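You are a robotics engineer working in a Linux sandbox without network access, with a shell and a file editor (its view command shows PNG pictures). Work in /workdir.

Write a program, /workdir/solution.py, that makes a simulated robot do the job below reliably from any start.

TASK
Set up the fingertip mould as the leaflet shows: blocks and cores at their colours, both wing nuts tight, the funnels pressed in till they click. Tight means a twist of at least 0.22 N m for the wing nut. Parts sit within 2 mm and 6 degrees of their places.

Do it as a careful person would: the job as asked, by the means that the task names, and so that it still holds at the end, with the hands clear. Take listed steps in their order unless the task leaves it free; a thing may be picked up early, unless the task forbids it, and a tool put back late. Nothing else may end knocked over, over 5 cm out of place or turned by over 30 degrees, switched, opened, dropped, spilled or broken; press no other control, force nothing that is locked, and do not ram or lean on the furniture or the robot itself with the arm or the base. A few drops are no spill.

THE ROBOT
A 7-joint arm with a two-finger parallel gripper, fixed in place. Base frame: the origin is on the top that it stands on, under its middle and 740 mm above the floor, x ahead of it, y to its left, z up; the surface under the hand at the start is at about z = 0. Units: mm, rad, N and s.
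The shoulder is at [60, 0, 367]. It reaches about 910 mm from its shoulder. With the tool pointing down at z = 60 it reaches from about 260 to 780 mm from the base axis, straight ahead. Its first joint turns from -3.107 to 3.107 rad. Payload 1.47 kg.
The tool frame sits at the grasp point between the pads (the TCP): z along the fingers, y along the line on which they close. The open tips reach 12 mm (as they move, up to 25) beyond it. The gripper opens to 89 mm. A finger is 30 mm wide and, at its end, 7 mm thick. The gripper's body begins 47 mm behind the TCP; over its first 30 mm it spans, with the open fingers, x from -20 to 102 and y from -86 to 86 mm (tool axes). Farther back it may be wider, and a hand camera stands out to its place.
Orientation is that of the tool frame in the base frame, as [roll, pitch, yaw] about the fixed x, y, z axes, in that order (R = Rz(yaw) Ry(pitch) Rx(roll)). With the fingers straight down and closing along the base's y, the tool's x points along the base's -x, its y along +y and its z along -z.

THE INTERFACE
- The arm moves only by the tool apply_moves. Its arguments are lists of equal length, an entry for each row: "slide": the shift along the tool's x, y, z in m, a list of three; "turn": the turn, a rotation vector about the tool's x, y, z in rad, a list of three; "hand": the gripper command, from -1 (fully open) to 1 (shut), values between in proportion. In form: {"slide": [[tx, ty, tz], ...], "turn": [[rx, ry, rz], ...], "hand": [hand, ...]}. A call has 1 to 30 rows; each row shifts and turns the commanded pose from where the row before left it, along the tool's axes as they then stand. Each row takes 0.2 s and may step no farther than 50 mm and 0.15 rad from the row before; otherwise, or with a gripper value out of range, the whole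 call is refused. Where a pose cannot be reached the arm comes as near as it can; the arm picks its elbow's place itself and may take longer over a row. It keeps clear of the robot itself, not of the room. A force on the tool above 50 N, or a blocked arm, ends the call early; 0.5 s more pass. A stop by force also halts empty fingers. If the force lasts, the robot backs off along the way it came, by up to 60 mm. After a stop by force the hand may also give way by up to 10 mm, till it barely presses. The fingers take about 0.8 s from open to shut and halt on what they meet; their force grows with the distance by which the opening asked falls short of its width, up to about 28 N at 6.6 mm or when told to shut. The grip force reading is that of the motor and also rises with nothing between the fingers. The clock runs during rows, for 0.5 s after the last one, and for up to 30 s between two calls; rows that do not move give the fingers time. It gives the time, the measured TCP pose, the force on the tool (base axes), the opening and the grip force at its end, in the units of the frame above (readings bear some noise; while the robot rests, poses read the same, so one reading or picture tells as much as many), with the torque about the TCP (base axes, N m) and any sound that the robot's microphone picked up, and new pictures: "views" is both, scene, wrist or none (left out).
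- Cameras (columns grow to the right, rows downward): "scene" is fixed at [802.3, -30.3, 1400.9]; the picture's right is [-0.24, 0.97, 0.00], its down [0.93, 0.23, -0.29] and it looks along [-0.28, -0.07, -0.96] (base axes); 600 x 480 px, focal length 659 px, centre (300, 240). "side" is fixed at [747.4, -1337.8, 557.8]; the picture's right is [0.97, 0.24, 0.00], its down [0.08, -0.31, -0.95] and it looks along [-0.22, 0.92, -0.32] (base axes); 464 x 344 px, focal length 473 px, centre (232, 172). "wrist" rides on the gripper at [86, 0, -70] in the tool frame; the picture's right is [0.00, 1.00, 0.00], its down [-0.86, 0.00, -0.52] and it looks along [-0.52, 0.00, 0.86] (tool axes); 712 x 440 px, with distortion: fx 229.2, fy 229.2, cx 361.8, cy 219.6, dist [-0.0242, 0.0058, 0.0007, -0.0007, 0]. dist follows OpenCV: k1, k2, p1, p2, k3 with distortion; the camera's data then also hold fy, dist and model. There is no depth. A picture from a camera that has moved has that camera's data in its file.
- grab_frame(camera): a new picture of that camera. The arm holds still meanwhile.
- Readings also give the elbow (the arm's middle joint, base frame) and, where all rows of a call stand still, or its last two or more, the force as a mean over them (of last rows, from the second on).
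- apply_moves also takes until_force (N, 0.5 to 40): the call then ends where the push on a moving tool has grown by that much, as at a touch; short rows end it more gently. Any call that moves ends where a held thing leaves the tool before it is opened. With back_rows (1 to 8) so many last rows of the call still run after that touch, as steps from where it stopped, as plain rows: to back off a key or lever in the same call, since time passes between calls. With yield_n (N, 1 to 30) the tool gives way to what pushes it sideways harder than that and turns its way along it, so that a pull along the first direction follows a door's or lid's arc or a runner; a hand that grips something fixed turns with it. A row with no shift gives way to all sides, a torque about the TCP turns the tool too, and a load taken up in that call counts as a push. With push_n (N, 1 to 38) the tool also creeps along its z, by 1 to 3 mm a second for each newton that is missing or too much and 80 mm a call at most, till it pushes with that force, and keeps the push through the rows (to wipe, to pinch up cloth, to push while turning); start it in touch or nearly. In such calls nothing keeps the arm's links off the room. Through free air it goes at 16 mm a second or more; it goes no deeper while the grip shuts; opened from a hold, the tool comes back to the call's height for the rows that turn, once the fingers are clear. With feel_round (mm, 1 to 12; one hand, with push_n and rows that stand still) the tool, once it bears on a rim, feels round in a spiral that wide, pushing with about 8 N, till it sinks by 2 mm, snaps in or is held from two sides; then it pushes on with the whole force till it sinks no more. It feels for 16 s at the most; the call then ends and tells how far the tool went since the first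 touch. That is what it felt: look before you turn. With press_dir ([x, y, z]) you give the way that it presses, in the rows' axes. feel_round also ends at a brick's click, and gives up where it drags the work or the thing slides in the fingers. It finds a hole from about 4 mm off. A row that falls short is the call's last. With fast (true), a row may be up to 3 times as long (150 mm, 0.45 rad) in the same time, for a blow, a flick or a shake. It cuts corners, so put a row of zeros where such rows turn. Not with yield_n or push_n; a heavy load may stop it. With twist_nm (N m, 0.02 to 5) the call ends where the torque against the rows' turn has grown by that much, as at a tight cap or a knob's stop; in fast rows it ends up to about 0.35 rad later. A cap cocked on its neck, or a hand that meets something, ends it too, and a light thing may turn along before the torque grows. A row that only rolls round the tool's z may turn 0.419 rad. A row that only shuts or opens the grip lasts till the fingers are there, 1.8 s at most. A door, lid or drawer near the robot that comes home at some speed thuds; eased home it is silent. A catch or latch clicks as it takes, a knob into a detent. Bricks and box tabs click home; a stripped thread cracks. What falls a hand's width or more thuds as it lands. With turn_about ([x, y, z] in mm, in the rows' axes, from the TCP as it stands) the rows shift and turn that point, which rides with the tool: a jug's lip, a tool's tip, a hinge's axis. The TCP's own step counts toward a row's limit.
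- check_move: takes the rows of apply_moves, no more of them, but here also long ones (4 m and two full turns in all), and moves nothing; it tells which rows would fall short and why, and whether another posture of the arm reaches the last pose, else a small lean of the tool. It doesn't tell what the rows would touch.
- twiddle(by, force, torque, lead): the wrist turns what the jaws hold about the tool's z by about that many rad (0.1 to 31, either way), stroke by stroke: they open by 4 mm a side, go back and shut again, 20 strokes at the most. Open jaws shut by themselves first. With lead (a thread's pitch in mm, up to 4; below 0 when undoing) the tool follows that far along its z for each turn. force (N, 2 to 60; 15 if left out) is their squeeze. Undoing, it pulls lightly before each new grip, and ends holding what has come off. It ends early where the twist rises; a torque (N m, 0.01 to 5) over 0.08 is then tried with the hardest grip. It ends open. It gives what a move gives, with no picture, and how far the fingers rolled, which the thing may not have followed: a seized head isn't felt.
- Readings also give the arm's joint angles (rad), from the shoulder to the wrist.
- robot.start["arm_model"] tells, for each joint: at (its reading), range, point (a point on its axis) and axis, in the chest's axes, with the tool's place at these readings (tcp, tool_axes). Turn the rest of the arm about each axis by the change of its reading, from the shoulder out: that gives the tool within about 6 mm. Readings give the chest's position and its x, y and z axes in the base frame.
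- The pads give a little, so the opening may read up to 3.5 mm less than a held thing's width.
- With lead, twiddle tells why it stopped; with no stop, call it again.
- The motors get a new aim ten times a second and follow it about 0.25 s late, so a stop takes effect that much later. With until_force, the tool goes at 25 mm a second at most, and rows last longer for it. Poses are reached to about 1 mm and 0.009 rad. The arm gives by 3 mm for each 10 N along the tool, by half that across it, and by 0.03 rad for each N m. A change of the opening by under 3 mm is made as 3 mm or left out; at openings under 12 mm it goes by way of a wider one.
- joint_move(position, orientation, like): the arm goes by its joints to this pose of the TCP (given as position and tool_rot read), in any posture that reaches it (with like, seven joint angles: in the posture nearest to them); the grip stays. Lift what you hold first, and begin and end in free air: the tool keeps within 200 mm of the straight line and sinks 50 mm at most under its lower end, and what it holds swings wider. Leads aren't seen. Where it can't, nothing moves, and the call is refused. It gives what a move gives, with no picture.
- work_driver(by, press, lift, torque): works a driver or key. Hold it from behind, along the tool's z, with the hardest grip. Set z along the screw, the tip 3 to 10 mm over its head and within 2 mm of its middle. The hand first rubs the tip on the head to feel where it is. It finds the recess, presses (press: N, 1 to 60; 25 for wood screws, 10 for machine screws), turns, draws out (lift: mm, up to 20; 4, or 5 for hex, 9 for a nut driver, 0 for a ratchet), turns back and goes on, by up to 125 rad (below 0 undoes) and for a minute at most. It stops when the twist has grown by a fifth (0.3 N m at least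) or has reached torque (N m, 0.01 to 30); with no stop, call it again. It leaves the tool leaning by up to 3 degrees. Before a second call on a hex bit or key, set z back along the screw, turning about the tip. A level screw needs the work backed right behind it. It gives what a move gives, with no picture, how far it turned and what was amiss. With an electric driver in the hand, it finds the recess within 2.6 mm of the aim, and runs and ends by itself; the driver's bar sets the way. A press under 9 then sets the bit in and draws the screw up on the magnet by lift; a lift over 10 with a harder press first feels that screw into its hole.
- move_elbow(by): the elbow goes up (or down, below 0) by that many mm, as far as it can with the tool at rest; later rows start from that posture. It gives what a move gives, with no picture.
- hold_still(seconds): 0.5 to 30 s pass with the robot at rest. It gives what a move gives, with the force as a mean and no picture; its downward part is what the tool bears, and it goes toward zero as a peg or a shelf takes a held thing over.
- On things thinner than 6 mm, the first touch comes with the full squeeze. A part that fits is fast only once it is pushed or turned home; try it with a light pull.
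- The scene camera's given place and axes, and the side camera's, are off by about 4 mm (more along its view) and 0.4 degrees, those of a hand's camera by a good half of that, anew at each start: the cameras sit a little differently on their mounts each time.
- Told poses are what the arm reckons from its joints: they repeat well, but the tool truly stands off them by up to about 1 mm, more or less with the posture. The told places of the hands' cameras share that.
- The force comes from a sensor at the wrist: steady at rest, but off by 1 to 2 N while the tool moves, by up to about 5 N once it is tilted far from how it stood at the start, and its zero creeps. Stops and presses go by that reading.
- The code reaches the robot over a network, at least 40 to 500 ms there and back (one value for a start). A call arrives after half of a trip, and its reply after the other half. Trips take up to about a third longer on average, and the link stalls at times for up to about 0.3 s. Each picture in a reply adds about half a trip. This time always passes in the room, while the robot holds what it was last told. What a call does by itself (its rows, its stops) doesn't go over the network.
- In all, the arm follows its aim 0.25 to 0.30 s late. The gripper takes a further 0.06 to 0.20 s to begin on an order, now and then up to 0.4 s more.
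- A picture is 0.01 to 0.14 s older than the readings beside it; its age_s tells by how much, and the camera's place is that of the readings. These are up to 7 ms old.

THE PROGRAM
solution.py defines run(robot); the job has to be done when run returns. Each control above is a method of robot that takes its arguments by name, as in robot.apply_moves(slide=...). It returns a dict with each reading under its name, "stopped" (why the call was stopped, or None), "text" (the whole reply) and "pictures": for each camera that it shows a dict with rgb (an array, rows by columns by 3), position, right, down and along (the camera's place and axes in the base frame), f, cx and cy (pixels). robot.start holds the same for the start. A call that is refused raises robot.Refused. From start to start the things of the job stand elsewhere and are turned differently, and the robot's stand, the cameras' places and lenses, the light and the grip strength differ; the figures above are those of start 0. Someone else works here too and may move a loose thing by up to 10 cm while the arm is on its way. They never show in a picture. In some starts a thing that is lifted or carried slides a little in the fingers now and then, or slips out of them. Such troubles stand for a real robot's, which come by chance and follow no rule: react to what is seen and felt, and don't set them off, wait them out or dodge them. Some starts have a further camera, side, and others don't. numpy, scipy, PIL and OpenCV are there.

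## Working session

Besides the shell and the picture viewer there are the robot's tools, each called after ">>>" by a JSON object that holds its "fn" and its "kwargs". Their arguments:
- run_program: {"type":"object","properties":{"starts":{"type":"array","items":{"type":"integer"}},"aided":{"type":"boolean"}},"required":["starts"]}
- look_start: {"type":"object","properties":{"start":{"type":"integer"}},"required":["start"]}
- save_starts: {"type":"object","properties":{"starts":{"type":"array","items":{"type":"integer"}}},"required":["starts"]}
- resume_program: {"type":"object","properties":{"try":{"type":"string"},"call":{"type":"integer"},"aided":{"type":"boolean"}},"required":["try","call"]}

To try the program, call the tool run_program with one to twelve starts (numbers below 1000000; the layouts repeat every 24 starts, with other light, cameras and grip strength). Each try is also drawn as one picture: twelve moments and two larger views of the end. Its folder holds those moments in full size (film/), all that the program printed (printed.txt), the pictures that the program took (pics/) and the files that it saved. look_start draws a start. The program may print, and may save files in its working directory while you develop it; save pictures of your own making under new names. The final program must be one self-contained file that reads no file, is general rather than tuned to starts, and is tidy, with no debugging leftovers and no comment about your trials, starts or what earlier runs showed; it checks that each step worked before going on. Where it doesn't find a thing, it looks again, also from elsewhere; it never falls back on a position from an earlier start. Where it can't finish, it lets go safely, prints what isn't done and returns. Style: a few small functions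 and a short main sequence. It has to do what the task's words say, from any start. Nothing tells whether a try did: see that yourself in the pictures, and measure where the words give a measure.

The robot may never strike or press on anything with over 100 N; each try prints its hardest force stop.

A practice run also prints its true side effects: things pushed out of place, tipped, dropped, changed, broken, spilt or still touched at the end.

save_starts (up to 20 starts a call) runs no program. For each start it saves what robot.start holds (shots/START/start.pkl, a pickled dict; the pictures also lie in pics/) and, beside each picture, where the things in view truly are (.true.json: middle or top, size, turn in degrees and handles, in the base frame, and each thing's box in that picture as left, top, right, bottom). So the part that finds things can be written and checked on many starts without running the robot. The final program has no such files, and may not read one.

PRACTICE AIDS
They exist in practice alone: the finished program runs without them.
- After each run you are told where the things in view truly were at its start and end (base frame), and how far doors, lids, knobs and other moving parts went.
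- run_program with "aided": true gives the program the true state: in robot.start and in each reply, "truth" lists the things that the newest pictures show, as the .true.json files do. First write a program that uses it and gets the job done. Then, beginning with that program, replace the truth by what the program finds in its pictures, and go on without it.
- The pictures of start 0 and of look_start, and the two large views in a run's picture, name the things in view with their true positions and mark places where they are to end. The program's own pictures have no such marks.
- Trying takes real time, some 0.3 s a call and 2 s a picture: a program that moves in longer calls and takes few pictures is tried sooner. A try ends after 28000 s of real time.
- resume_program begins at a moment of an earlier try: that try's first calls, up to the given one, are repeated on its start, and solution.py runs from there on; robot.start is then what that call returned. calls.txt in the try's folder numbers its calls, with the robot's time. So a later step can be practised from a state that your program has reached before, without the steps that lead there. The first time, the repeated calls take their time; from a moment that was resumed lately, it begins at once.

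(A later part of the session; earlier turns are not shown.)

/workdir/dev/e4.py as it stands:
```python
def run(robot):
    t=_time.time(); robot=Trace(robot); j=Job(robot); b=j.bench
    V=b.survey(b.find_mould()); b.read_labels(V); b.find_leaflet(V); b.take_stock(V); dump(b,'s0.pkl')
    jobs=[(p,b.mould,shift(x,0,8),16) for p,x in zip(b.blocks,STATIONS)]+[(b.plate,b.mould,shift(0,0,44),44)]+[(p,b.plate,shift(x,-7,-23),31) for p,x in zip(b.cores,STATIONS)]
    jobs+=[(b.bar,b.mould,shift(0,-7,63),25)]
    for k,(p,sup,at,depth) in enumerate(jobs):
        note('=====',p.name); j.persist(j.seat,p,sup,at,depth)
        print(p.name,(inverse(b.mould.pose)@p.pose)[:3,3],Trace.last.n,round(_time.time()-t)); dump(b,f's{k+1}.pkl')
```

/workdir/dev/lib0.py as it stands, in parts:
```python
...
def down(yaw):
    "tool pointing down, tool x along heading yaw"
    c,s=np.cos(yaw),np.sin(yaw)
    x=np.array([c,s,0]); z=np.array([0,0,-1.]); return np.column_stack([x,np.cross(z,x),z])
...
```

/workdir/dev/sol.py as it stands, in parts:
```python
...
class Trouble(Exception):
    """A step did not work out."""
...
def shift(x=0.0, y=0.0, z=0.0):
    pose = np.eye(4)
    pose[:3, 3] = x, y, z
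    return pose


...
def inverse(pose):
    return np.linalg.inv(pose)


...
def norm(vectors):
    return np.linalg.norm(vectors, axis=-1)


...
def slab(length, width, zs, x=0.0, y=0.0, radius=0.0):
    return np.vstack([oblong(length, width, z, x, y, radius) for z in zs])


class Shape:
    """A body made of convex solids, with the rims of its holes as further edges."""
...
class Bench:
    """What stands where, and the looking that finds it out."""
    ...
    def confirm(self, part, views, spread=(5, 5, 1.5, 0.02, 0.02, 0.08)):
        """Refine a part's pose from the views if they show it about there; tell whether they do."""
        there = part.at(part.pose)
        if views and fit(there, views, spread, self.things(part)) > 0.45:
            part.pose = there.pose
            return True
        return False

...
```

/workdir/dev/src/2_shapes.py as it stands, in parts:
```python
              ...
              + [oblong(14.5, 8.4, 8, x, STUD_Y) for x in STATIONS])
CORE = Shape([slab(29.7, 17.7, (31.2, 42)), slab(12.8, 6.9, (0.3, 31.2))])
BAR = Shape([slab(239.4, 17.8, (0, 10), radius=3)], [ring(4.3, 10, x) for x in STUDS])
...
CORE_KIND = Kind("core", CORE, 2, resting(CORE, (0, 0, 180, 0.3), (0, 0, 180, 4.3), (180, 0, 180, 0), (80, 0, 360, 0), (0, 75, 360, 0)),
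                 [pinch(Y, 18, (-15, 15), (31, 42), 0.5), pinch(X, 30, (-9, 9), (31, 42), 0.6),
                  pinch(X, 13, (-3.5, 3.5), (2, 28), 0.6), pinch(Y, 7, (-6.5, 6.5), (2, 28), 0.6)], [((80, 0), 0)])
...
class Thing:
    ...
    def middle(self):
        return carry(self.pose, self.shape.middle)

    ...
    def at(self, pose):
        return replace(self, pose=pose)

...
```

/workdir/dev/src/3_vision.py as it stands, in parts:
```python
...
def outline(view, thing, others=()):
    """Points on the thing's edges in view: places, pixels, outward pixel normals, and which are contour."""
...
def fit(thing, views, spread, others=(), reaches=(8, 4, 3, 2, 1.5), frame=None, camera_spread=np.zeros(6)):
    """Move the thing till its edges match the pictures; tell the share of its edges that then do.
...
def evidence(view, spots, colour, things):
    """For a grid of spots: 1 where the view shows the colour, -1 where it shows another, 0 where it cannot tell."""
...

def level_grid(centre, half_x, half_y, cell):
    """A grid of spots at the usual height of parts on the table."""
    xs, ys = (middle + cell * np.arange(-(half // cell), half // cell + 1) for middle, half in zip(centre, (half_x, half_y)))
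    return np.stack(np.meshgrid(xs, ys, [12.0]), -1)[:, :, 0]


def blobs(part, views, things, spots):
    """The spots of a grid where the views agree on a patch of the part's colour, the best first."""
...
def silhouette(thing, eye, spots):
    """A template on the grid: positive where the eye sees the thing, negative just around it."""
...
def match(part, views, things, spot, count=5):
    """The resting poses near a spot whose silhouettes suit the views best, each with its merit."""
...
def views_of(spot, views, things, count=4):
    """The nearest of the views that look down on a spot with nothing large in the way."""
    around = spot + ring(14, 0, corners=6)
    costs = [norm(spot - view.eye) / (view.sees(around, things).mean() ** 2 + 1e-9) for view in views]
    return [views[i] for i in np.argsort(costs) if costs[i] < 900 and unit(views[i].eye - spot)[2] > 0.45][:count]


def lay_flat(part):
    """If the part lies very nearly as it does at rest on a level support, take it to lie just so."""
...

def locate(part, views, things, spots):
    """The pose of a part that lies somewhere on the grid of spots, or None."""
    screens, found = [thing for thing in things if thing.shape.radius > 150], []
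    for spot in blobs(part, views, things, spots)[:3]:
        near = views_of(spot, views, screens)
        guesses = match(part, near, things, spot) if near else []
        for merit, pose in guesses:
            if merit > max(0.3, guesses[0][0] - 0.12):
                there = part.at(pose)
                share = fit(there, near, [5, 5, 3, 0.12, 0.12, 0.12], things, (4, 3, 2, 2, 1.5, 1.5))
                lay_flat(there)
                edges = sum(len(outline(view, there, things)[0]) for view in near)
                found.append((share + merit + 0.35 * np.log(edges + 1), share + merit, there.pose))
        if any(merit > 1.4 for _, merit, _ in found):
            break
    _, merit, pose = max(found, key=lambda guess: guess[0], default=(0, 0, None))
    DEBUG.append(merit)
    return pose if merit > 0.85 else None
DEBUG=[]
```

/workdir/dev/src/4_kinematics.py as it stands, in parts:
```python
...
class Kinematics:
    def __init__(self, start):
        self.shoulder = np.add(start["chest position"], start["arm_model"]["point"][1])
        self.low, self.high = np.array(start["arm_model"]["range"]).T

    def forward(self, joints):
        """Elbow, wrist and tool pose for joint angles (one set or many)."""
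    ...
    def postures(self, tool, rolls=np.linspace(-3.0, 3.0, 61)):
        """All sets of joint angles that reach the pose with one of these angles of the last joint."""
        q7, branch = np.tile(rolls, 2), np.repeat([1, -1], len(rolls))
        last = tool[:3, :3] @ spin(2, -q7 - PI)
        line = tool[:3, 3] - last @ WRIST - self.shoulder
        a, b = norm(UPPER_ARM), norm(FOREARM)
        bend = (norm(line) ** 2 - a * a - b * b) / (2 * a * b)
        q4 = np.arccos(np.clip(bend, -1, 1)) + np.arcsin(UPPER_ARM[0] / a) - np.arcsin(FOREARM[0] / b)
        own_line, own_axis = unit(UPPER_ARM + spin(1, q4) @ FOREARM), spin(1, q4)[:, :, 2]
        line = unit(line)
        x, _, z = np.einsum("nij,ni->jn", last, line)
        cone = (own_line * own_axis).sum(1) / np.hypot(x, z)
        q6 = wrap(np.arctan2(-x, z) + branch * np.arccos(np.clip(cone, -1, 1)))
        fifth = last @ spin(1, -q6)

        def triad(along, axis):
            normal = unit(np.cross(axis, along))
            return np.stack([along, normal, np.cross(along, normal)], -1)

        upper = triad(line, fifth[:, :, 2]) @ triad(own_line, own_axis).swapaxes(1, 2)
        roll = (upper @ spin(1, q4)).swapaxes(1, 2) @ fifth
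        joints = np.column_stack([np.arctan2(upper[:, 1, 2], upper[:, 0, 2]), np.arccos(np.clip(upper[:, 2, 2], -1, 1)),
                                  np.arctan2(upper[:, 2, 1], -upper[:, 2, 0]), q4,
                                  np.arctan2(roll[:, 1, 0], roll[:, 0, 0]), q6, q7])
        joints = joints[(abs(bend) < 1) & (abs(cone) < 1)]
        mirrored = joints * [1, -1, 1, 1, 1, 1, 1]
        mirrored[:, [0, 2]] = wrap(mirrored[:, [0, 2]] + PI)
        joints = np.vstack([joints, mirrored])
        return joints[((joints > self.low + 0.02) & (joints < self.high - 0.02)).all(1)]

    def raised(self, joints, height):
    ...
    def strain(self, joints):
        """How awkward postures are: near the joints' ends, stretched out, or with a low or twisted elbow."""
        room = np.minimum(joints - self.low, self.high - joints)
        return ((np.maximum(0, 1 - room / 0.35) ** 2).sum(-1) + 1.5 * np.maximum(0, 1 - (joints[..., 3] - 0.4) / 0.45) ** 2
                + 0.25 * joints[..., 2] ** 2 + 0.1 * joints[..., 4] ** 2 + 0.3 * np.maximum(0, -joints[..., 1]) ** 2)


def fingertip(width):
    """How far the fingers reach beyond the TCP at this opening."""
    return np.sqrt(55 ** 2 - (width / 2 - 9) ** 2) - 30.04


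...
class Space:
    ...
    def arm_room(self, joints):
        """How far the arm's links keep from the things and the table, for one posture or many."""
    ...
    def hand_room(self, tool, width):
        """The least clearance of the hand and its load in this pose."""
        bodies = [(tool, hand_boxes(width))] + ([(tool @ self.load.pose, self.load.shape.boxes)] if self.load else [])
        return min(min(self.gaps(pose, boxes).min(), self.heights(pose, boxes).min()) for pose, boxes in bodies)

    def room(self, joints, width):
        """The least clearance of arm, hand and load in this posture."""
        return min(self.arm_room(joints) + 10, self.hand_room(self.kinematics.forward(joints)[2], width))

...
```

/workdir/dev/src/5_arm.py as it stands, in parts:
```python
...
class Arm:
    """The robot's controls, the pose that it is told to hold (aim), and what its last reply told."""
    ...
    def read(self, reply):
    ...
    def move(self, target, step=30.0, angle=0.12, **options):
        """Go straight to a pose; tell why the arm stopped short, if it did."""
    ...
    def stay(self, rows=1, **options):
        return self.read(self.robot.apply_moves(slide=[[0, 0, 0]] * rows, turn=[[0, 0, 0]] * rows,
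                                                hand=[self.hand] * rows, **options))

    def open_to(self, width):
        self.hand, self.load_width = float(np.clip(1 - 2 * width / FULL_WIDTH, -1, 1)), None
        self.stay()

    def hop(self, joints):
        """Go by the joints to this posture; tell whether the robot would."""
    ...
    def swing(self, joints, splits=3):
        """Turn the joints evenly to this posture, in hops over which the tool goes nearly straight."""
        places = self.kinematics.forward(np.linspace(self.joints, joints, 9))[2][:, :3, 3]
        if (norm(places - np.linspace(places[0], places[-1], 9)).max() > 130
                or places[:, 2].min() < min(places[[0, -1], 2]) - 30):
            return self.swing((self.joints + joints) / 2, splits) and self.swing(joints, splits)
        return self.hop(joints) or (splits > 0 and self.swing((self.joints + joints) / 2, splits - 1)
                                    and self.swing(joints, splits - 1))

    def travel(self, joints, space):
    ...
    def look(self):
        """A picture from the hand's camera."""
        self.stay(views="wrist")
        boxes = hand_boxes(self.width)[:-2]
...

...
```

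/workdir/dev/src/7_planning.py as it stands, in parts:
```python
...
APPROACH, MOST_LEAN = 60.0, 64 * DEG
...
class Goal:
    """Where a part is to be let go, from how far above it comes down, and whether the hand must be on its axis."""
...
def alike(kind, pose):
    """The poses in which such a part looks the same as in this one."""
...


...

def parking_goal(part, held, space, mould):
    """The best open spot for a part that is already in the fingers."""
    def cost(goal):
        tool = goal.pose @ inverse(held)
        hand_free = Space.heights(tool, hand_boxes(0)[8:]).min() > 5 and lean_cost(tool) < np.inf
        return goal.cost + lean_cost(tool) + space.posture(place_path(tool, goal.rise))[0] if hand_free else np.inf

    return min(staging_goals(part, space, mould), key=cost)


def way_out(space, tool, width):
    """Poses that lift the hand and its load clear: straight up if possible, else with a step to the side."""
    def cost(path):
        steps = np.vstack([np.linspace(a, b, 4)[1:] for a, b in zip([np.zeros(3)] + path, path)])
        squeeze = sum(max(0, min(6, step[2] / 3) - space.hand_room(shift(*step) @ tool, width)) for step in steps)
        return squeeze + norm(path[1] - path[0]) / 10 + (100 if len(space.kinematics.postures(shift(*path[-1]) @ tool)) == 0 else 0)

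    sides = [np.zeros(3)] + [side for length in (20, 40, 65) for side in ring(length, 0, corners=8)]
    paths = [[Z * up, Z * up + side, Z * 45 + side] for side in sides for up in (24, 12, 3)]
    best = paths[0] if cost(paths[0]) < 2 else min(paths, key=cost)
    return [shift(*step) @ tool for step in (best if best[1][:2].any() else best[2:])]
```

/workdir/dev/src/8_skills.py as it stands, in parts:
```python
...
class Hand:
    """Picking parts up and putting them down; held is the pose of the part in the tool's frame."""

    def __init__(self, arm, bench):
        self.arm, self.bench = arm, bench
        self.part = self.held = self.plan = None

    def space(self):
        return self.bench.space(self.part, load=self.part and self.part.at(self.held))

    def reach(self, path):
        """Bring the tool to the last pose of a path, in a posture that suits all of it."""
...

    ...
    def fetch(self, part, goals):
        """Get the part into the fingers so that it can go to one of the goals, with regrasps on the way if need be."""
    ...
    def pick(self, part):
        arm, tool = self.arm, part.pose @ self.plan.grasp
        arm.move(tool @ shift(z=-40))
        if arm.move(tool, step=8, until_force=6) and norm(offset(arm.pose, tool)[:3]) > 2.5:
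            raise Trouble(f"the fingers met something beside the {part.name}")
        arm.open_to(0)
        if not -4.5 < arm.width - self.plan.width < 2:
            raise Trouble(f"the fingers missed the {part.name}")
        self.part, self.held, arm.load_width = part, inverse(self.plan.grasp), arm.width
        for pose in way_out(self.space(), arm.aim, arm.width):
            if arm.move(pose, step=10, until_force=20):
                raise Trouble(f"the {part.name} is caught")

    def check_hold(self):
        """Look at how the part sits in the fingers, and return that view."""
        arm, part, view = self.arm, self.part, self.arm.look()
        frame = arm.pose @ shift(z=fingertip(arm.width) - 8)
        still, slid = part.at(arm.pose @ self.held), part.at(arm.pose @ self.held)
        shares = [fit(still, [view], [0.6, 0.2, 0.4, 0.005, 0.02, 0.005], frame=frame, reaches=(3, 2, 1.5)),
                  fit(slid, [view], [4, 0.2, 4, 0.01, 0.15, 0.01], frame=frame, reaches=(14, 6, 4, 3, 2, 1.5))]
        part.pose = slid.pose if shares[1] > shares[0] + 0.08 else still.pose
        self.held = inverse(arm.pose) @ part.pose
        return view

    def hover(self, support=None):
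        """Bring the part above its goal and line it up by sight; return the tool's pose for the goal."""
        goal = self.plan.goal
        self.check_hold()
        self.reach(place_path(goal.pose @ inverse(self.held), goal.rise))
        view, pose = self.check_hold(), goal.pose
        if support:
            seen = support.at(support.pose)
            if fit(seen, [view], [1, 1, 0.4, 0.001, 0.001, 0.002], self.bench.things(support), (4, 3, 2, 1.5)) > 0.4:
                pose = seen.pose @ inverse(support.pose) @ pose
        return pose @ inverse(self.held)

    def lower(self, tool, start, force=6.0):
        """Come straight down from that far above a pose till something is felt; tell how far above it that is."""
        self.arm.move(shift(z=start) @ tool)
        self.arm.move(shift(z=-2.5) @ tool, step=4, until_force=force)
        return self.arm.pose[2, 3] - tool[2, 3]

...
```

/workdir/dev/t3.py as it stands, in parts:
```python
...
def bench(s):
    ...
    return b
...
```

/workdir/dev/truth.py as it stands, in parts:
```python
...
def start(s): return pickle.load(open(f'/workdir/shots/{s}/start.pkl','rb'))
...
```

View /workdir/view/a.png

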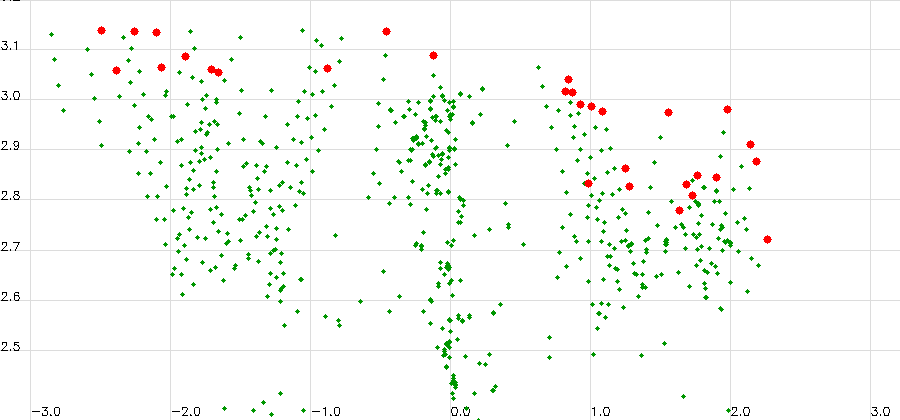

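```bash
cd /workdir/dev
python3 - <<'E'
s=open('src/4_kinematics.py').read()
s=s.replace("""        self.low, self.high = np.array(start["arm_model"]["range"]).T
""","""        self.low, self.high = np.array(start["arm_model"]["range"]).T
        self.refused = []
""")
s=s.replace("""        return joints[((joints > self.low + 0.02) & (joints < self.high - 0.02)).all(1)]
""","""        return joints[(self.slack(joints) > 0.02).all(1)]

    def slack(self, joints):
        \"\"\"How far each joint is from its ends; the elbow's end is where the forearm comes near the shoulder.\"\"\"
        slack = np.minimum(joints - self.low, self.high - joints)
        fold = np.interp(joints[..., 2], [0.5, 1.0, 1.6, 2.3], [3.05, 2.82, 2.75, 2.68]) - joints[..., 3]
        for refused in self.refused:
            fold = np.minimum(fold, norm((joints - refused)[..., 1:]) - 0.1)
        slack[..., 3] = np.minimum(slack[..., 3], fold)
        return slack
""")
s=s.replace("""        room = np.minimum(joints - self.low, self.high - joints)
        return ((np.maximum(0, 1 - room / 0.35) ** 2).sum(-1) + 1.5 * np.maximum(0, 1 - (joints[..., 3] - 0.4) / 0.45) ** 2
                + 0.25 * joints[..., 2] ** 2 + 0.1 * joints[..., 4] ** 2 + 0.3 * np.maximum(0, -joints[..., 1]) ** 2)""",
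"""        _, q2, q3, q4, q5, _, _ = np.moveaxis(joints, -1, 0)
        return ((np.maximum(0, 1 - self.slack(joints) / 0.3) ** 2).sum(-1) + 1.5 * np.maximum(0, 1 - (q4 - 0.4) / 0.45) ** 2
                + 0.4 * q3 ** 2 + 0.15 * q5 ** 2 + 0.3 * np.maximum(0, -q2) ** 2)""")
s=s.replace("""        return min(self.arm_room(joints) + 10, self.hand_room(self.kinematics.forward(joints)[2], width))""",
"""        return min(self.arm_room(joints) + 10, self.hand_room(self.kinematics.forward(joints)[2], width),
                   23 + 300 * self.kinematics.slack(joints)[3])""")
open('src/4_kinematics.py','w').write(s)

s=open('src/5_arm.py').read()
s=s.replace("""        return self.hop(joints) or (splits > 0 and self.swing((self.joints + joints) / 2, splits - 1)
                                    and self.swing(joints, splits - 1))
""","""        if self.hop(joints):
            return True
        if splits == 0:
            self.kinematics.refused.append(joints)
            return False
        return self.swing((self.joints + joints) / 2, splits - 1) and self.swing(joints, splits - 1)
""")
open('src/5_arm.py','w').write(s)

s=open('src/2_shapes.py').read()
s=s.replace("CORE = Shape([slab(29.7, 17.7, (31.2, 42)), slab(12.8, 6.9, (0.3, 31.2))])","CORE = Shape([slab(29.6, 17.5, (30.3, 41.7)), slab(12.8, 6.9, (0.3, 30.3))])")
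s=s.replace("(-15, 15), (31, 42)","(-15, 15), (30, 42)").replace("(-9, 9), (31, 42)","(-9, 9), (30, 42)")
open('src/2_shapes.py','w').write(s)

s=open('src/7_planning.py').read()
a=s.index("def parking_goal"); b=s.index("def way_out")
s=s[:a]+s[b:]
open('src/7_planning.py','w').write(s)

s=open('src/3_vision.py').read()
s=s.replace('''    """The pose of a part that lies somewhere on the grid of spots, or None."""
    screens, found = [thing for thing in things if thing.shape.radius > 150], []
    for spot in blobs(part, views, things, spots)[:3]:
        near = views_of(spot, views, screens)
        guesses = match(part, near, things, spot) if near else []
        for merit, pose in guesses:
            if merit > max(0.3, guesses[0][0] - 0.12):
                there = part.at(pose)
                share = fit(there, near, [5, 5, 3, 0.12, 0.12, 0.12], things, (4, 3, 2, 2, 1.5, 1.5))
                lay_flat(there)
                edges = sum(len(outline(view, there, things)[0]) for view in near)
                found.append((share + merit + 0.35 * np.log(edges + 1), share + merit, there.pose))
        if any(merit > 1.4 for _, merit, _ in found):
            break
    _, merit, pose = max(found, key=lambda guess: guess[0], default=(0, 0, None))
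    DEBUG.append(merit)
    return pose if merit > 0.85 else None
DEBUG=[]''','''    """The pose of a part that lies where it was last known or somewhere on the grid of spots, or None."""
    screens, found = [thing for thing in things if thing.shape.radius > 150], []
    if part.pose is not None:
        found.append(appraise(part, part.pose, views, things))
    for spot in blobs(part, views, things, spots)[:3]:
        near = views_of(spot, views, screens)
        guesses = match(part, near, things, spot) if near else []
        found += [appraise(part, pose, near, things) for merit, pose in guesses if merit > max(0.3, guesses[0][0] - 0.12)]
        if any(merit > 1.4 for _, merit, _ in found):
            break
    _, merit, pose = max(found, key=lambda guess: guess[0], default=(0, 0, None))
    return pose if merit > 0.85 else None''')
s=s.replace('''def locate(''','''def appraise(part, pose, views, things):
    """Refine a guess of a part's pose; give its rank among guesses, its merit by edges and silhouettes, and the pose."""
    there = part.at(pose)
    merit = fit(there, views, [5, 5, 3, 0.12, 0.12, 0.12], things, (4, 3, 2, 2, 1.5, 1.5))
    lay_flat(there)
    half, cell = part.shape.radius + 15, min(3.0, part.shape.radius / 15)
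    spots = level_grid(there.middle, half, half, cell, there.middle[2])
    merit += np.mean([(evidence(view, spots, part.colour, things) * silhouette(there, view.eye, spots)).sum() for view in views])
    edges = sum(len(outline(view, there, things)[0]) for view in views)
    return merit + 0.35 * np.log(edges + 1), merit, there.pose


def locate(''')
s=s.replace('''def level_grid(centre, half_x, half_y, cell):
    """A grid of spots at the usual height of parts on the table."""''','''def level_grid(centre, half_x, half_y, cell, height=12.0):
    """A level grid of spots, by default at the usual height of parts on the table."""''').replace("np.meshgrid(xs, ys, [12.0])","np.meshgrid(xs, ys, [height])")
open('src/3_vision.py','w').write(s)

s=open('src/8_skills.py').read()
s=s.replace('''    """Picking parts up and putting them down; held is the pose of the part in the tool's frame."""''','''    """Picking parts up and putting them down.

    held is the pose of the part in the tool's frame, and sighted the pose that suits its picture there best;
    a slide in the fingers is told by how the latter changes. origin is where the part was taken from.
    """''')
s=s.replace("self.part = self.held = self.plan = None","self.part = self.held = self.sighted = self.origin = self.plan = None\n        self.engaged = False")
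s=s.replace("""        arm, tool = self.arm, part.pose @ self.plan.grasp
""","""        arm, tool, self.engaged = self.arm, part.pose @ self.plan.grasp, True
""")
s=s.replace("""        self.part, self.held, arm.load_width = part, inverse(self.plan.grasp), arm.width
""","""        self.part, self.origin, self.held, arm.load_width = part, part.pose, inverse(self.plan.grasp), arm.width
        self.sighted = self.held
        self.check_hold((0.7, 0.2, 0.7, 0.005, 0.02, 0.005))
""")
a=s.index("    def check_hold"); b=s.index("    def hover")
s=s[:a]+'''    def check_hold(self, leeway=(0.15, 0.15, 0.15, 0.001, 0.001, 0.001)):
        """Look whether the part has moved in the fingers by more than the leeway, and return that view."""
        arm, view = self.arm, self.arm.look()
        frame = arm.pose @ shift(z=fingertip(arm.width) - 8)
        still, slid = (self.part.at(arm.pose @ self.sighted) for _ in range(2))
        if (fit(still, [view], leeway, frame=frame, reaches=(3, 2, 1.5)) + 0.12
                < fit(slid, [view], [2, 0.2, 4, 0.01, 0.1, 0.01], frame=frame, reaches=(14, 6, 4, 3, 2, 1.5))):
            self.held, still = inverse(arm.pose) @ slid.pose @ inverse(self.sighted) @ self.held, slid
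        self.sighted = inverse(arm.pose) @ still.pose
        return view

'''+s[b:]
s=s.replace("""        goal = self.plan.goal
        self.check_hold()
        self.reach(""","""        goal = self.plan.goal
        self.reach(""")
a=s.index("    def lower(")
s=s[:a]+'''    def lower(self, tool, start, end=-2.5, force=6.0):
        """Go gently down between two heights above a pose, till something is felt; tell the height reached."""
        self.arm.move(shift(z=start) @ tool, step=6, until_force=force + 4)
        if not self.arm.reply["stopped"]:
            self.arm.move(shift(z=end) @ tool, step=1.5, until_force=force)
        return self.arm.pose[2, 3] - tool[2, 3]

    def set_down(self):
        """Put the part down at the plan's goal, on the open table."""
        self.lower(self.hover(), 6, force=4.0)
        self.let_go()

    def let_go(self):
        """Open the fingers and draw them back."""
        arm = self.arm
        if self.part:
            self.part.pose, self.part = arm.pose @ self.held, None
        arm.open_to(self.plan.release)
        arm.move(arm.aim @ shift(z=-APPROACH), step=15)
        self.engaged = False

    def recover(self):
        """After a trouble: put back what is still held, and get the empty hand clear."""
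        arm = self.arm
        if arm.load_width:
            self.plan.goal = Goal(self.origin, 45)
            arm.move(shift(z=45) @ arm.aim, step=10, until_force=20)
            self.set_down()
        elif self.engaged:
            if self.part:
                self.part.pose, self.part = arm.pose @ self.held, None
            arm.open_to(self.plan.opening)
            arm.move(arm.aim @ shift(z=-APPROACH), step=15, until_force=15)
            self.engaged = False
'''
open('src/8_skills.py','w').write(s)
E
cat > src/9_job.py <<'E'
# --------------------------------------------------------------------------------------- job

class Job:
    """The steps of the leaflet."""

    def __init__(self, robot):
        self.arm = Arm(robot)
        self.bench = Bench(self.arm)
        self.hand = Hand(self.arm, self.bench)

    def persist(self, step, part, *details):
        """Do a step with a part, beginning it anew after a trouble."""
        for _ in range(6):
            try:
                self.hand.recover()
                step(part, *details)
                part.placed = True
                return
            except Trouble as trouble:
                print(f"{part.name}: {trouble}")
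        raise Trouble(f"the {part.name} is not in its place")

    def thread(self, support, depth):
        """Bring the held part into the mouth of its place, which lies depth above the goal; return the tool's goal."""
        arm, hand = self.arm, self.hand
        for _ in range(3):
            tool = hand.hover(support)
            arm.move(shift(z=depth + 8) @ tool)
            if hand.lower(tool, depth + 3, depth - 5) > depth - 3.5:
                arm.stay(3, push_n=9, feel_round=3, press_dir=(-Z @ arm.aim[:3, :3]).tolist())
                arm.aim = arm.pose
            if arm.pose[2, 3] - tool[2, 3] < depth - 3.5:
                return shift(z=tool[2, 3] - arm.aim[2, 3]) @ arm.aim
            arm.move(shift(z=12) @ arm.aim)
        raise Trouble("it did not go in")

    def seat(self, part, support, place, depth):
        """Lower a part into its place on a support; depth is how far above that place it begins to engage."""
        arm, hand = self.arm, self.hand
        hand.fetch(part, [Goal(pose, depth + 16) for pose in alike(part.kind, support.pose @ place)])
        tool = self.thread(support, depth)
        hand.lower(tool, min(4, arm.pose[2, 3] - tool[2, 3]), force=8.0)
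        hand.let_go()
        self.bench.confirm(part, [arm.look()], (1.5, 1.5, 0.5, 0.005, 0.005, 0.02))
E
sed -i 's/shift(x,-7,-23),31/shift(x,-7,-22),30/' e4.py; ./build.sh trace.py e4.py
```

```text
1423 ../solution.py
```

>>> {"fn": "run_program", "kwargs": {"starts": [9,8], "aided": true}}

```text
start 9: the program ran to its end; ended at 515 s after 243 calls; force stops 0; side effects: none; picture: runs/021_start9/film.png
truly, at the start (base frame, mm): cavity block middle [191.0, 327.0, 18.0], turned -118.0 degrees; finger core middle [288.0, 269.0, 21.0], turned -107.0 degrees; cavity block middle [266.0, 388.0, 18.0], turned -95.0 degrees; finger core middle [386.0, 439.0, 21.0], turned -110.0 degrees; cavity block middle [171.0, 159.0, 18.0], turned -52.0 degrees; finger core middle [355.0, 352.0, 21.0], turned 105.0 degrees; core plate middle [425.0, 280.0, 16.0], turned -90.0 degrees; keeper bar middle [425.0, -120.0, 17.0], turned -90.0 degrees; wing nut middle [216.0, -133.0, 9.0], turned -46.0 degrees; wing nut middle [277.0, -342.0, 9.0], turned -11.0 degrees; pouring funnel middle [314.0, -73.0, 11.0], turned 90.0 degrees; pouring funnel middle [396.0, -193.0, 11.0], turned -8.0 degrees; pouring funnel middle [296.0, -285.0, 12.0], turned -80.0 degrees; leaflet middle [575.0, 110.0, 133.0], turned -93.0 degrees
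truly, at the end (base frame, mm): cavity block middle [310.0, 141.0, 26.0], turned 90.0 degrees; finger core middle [303.0, 139.0, 43.0], turned -90.0 degrees; cavity block middle [310.0, 80.0, 26.0], turned 90.0 degrees; finger core middle [303.0, 79.0, 43.0], turned -90.0 degrees; cavity block middle [310.0, 20.0, 26.0], turned -90.0 degrees; finger core middle [303.0, 19.0, 43.0], turned 91.0 degrees; core plate middle [310.0, 80.0, 48.0], turned -90.0 degrees; keeper bar middle [303.0, 80.0, 69.0], turned -90.0 degrees; wing nut middle [216.0, -133.0, 9.0], turned -46.0 degrees; wing nut middle [277.0, -342.0, 9.0], turned -11.0 degrees; pouring funnel middle [314.0, -73.0, 11.0], turned 90.0 degrees; pouring funnel middle [396.0, -193.0, 11.0], turned -8.0 degrees; pouring funnel middle [296.0, -285.0, 12.0], turned -80.0 degrees; leaflet middle [575.0, 110.0, 133.0], turned -93.0 degrees
red block [-60.31   0.08   8.28] 44 100
yellow block [0.01 0.22 8.38] 69 154
blue block [59.76  0.5   8.3 ] 126 263
core plate [-0.09  0.25 44.56] 149 295
red core [-60.76  -6.71  22.17] 174 345
yellow core [-0.62 -5.86 22.58] 196 385
blue core [60.74 -6.45 21.98] 221 472
keeper bar [ 0.47 -6.94 64.18] 243 515

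start 8: the program ran to its end; ended at 422 s after 232 calls; force stops 0; side effects: none; picture: runs/021_start8/film.png
truly, at the start (base frame, mm): cavity block middle [235.0, 360.0, 18.0], turned -86.0 degrees; finger core middle [206.0, 143.0, 21.0], turned 106.0 degrees; cavity block middle [179.0, 443.0, 18.0], turned -60.0 degrees; finger core middle [369.0, 462.0, 21.0], turned 20.0 degrees; cavity block middle [52.0, 251.0, 18.0], turned 20.0 degrees; finger core middle [217.0, 260.0, 21.0], turned 71.0 degrees; core plate middle [425.0, 280.0, 16.0], turned -90.0 degrees; keeper bar middle [425.0, -120.0, 17.0], turned -90.0 degrees; wing nut middle [181.0, -40.0, 9.0], turned 114.0 degrees; wing nut middle [166.0, -159.0, 9.0], turned 56.0 degrees; pouring funnel middle [290.0, -159.0, 11.0], turned 178.0 degrees; pouring funnel middle [387.0, -217.0, 11.0], turned -21.0 degrees; pouring funnel middle [436.0, -329.0, 11.0], turned -150.0 degrees
truly, at the end (base frame, mm): cavity block middle [310.0, 140.0, 26.0], turned -90.0 degrees; finger core middle [304.0, 141.0, 43.0], turned 90.0 degrees; cavity block middle [310.0, 80.0, 26.0], turned 90.0 degrees; finger core middle [304.0, 80.0, 43.0], turned -90.0 degrees; cavity block middle [310.0, 20.0, 26.0], turned -90.0 degrees; finger core middle [304.0, 21.0, 43.0], turned 90.0 degrees; core plate middle [311.0, 80.0, 48.0], turned -90.0 degrees; keeper bar middle [303.0, 80.0, 69.0], turned 90.0 degrees; wing nut middle [181.0, -40.0, 9.0], turned 114.0 degrees; wing nut middle [166.0, -159.0, 9.0], turned 56.0 degrees; pouring funnel middle [290.0, -159.0, 11.0], turned 178.0 degrees; pouring funnel middle [387.0, -217.0, 11.0], turned -21.0 degrees; pouring funnel middle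 [436.0, -329.0, 11.0], turned -150.0 degrees; leaflet middle [581.0, 70.0, 133.0], turned -91.0 degrees
red block [-59.59   0.28   8.01] 44 90
yellow block [-0.08  0.31  7.73] 68 124
blue block [60.18 -0.24  8.02] 110 181
core plate [-0.2  -0.18 44.09] 132 212
red core [-60.47  -6.38  22.11] 160 269
yellow core [-0.24 -5.95 22.41] 183 305
blue core [59.86 -6.1  22.14] 208 347
keeper bar [-0.17 -7.54 64.41] 232 396
```

```bash
cd /workdir/dev; wc -l src/*; cat build.sh
```

```text
  143 src/1_geometry.py
  118 src/2_shapes.py
  277 src/3_vision.py
  210 src/4_kinematics.py
   89 src/5_arm.py
  176 src/6_bench.py
  158 src/7_planning.py
  132 src/8_skills.py
   44 src/9_job.py
 1347 total
#!/bin/bash
# build.sh [experiment.py]: sources (+ experiment, which may redefine run) -> solution.py
cd /workdir/dev
python3 - "$@" <<'P'
import glob,sys
parts=[open(f).read().strip('\n') for f in sorted(glob.glob('src/*.py'))+sys.argv[1:]]
open('../solution.py','w').write('\n\n\n'.join(parts)+'\n')
open('sol.py','w').write('\n\n\n'.join(open(f).read().strip('\n') for f in sorted(glob.glob('src/*.py')))+'\n')
P
python3 -m py_compile ../solution.py && wc -l ../solution.py
```

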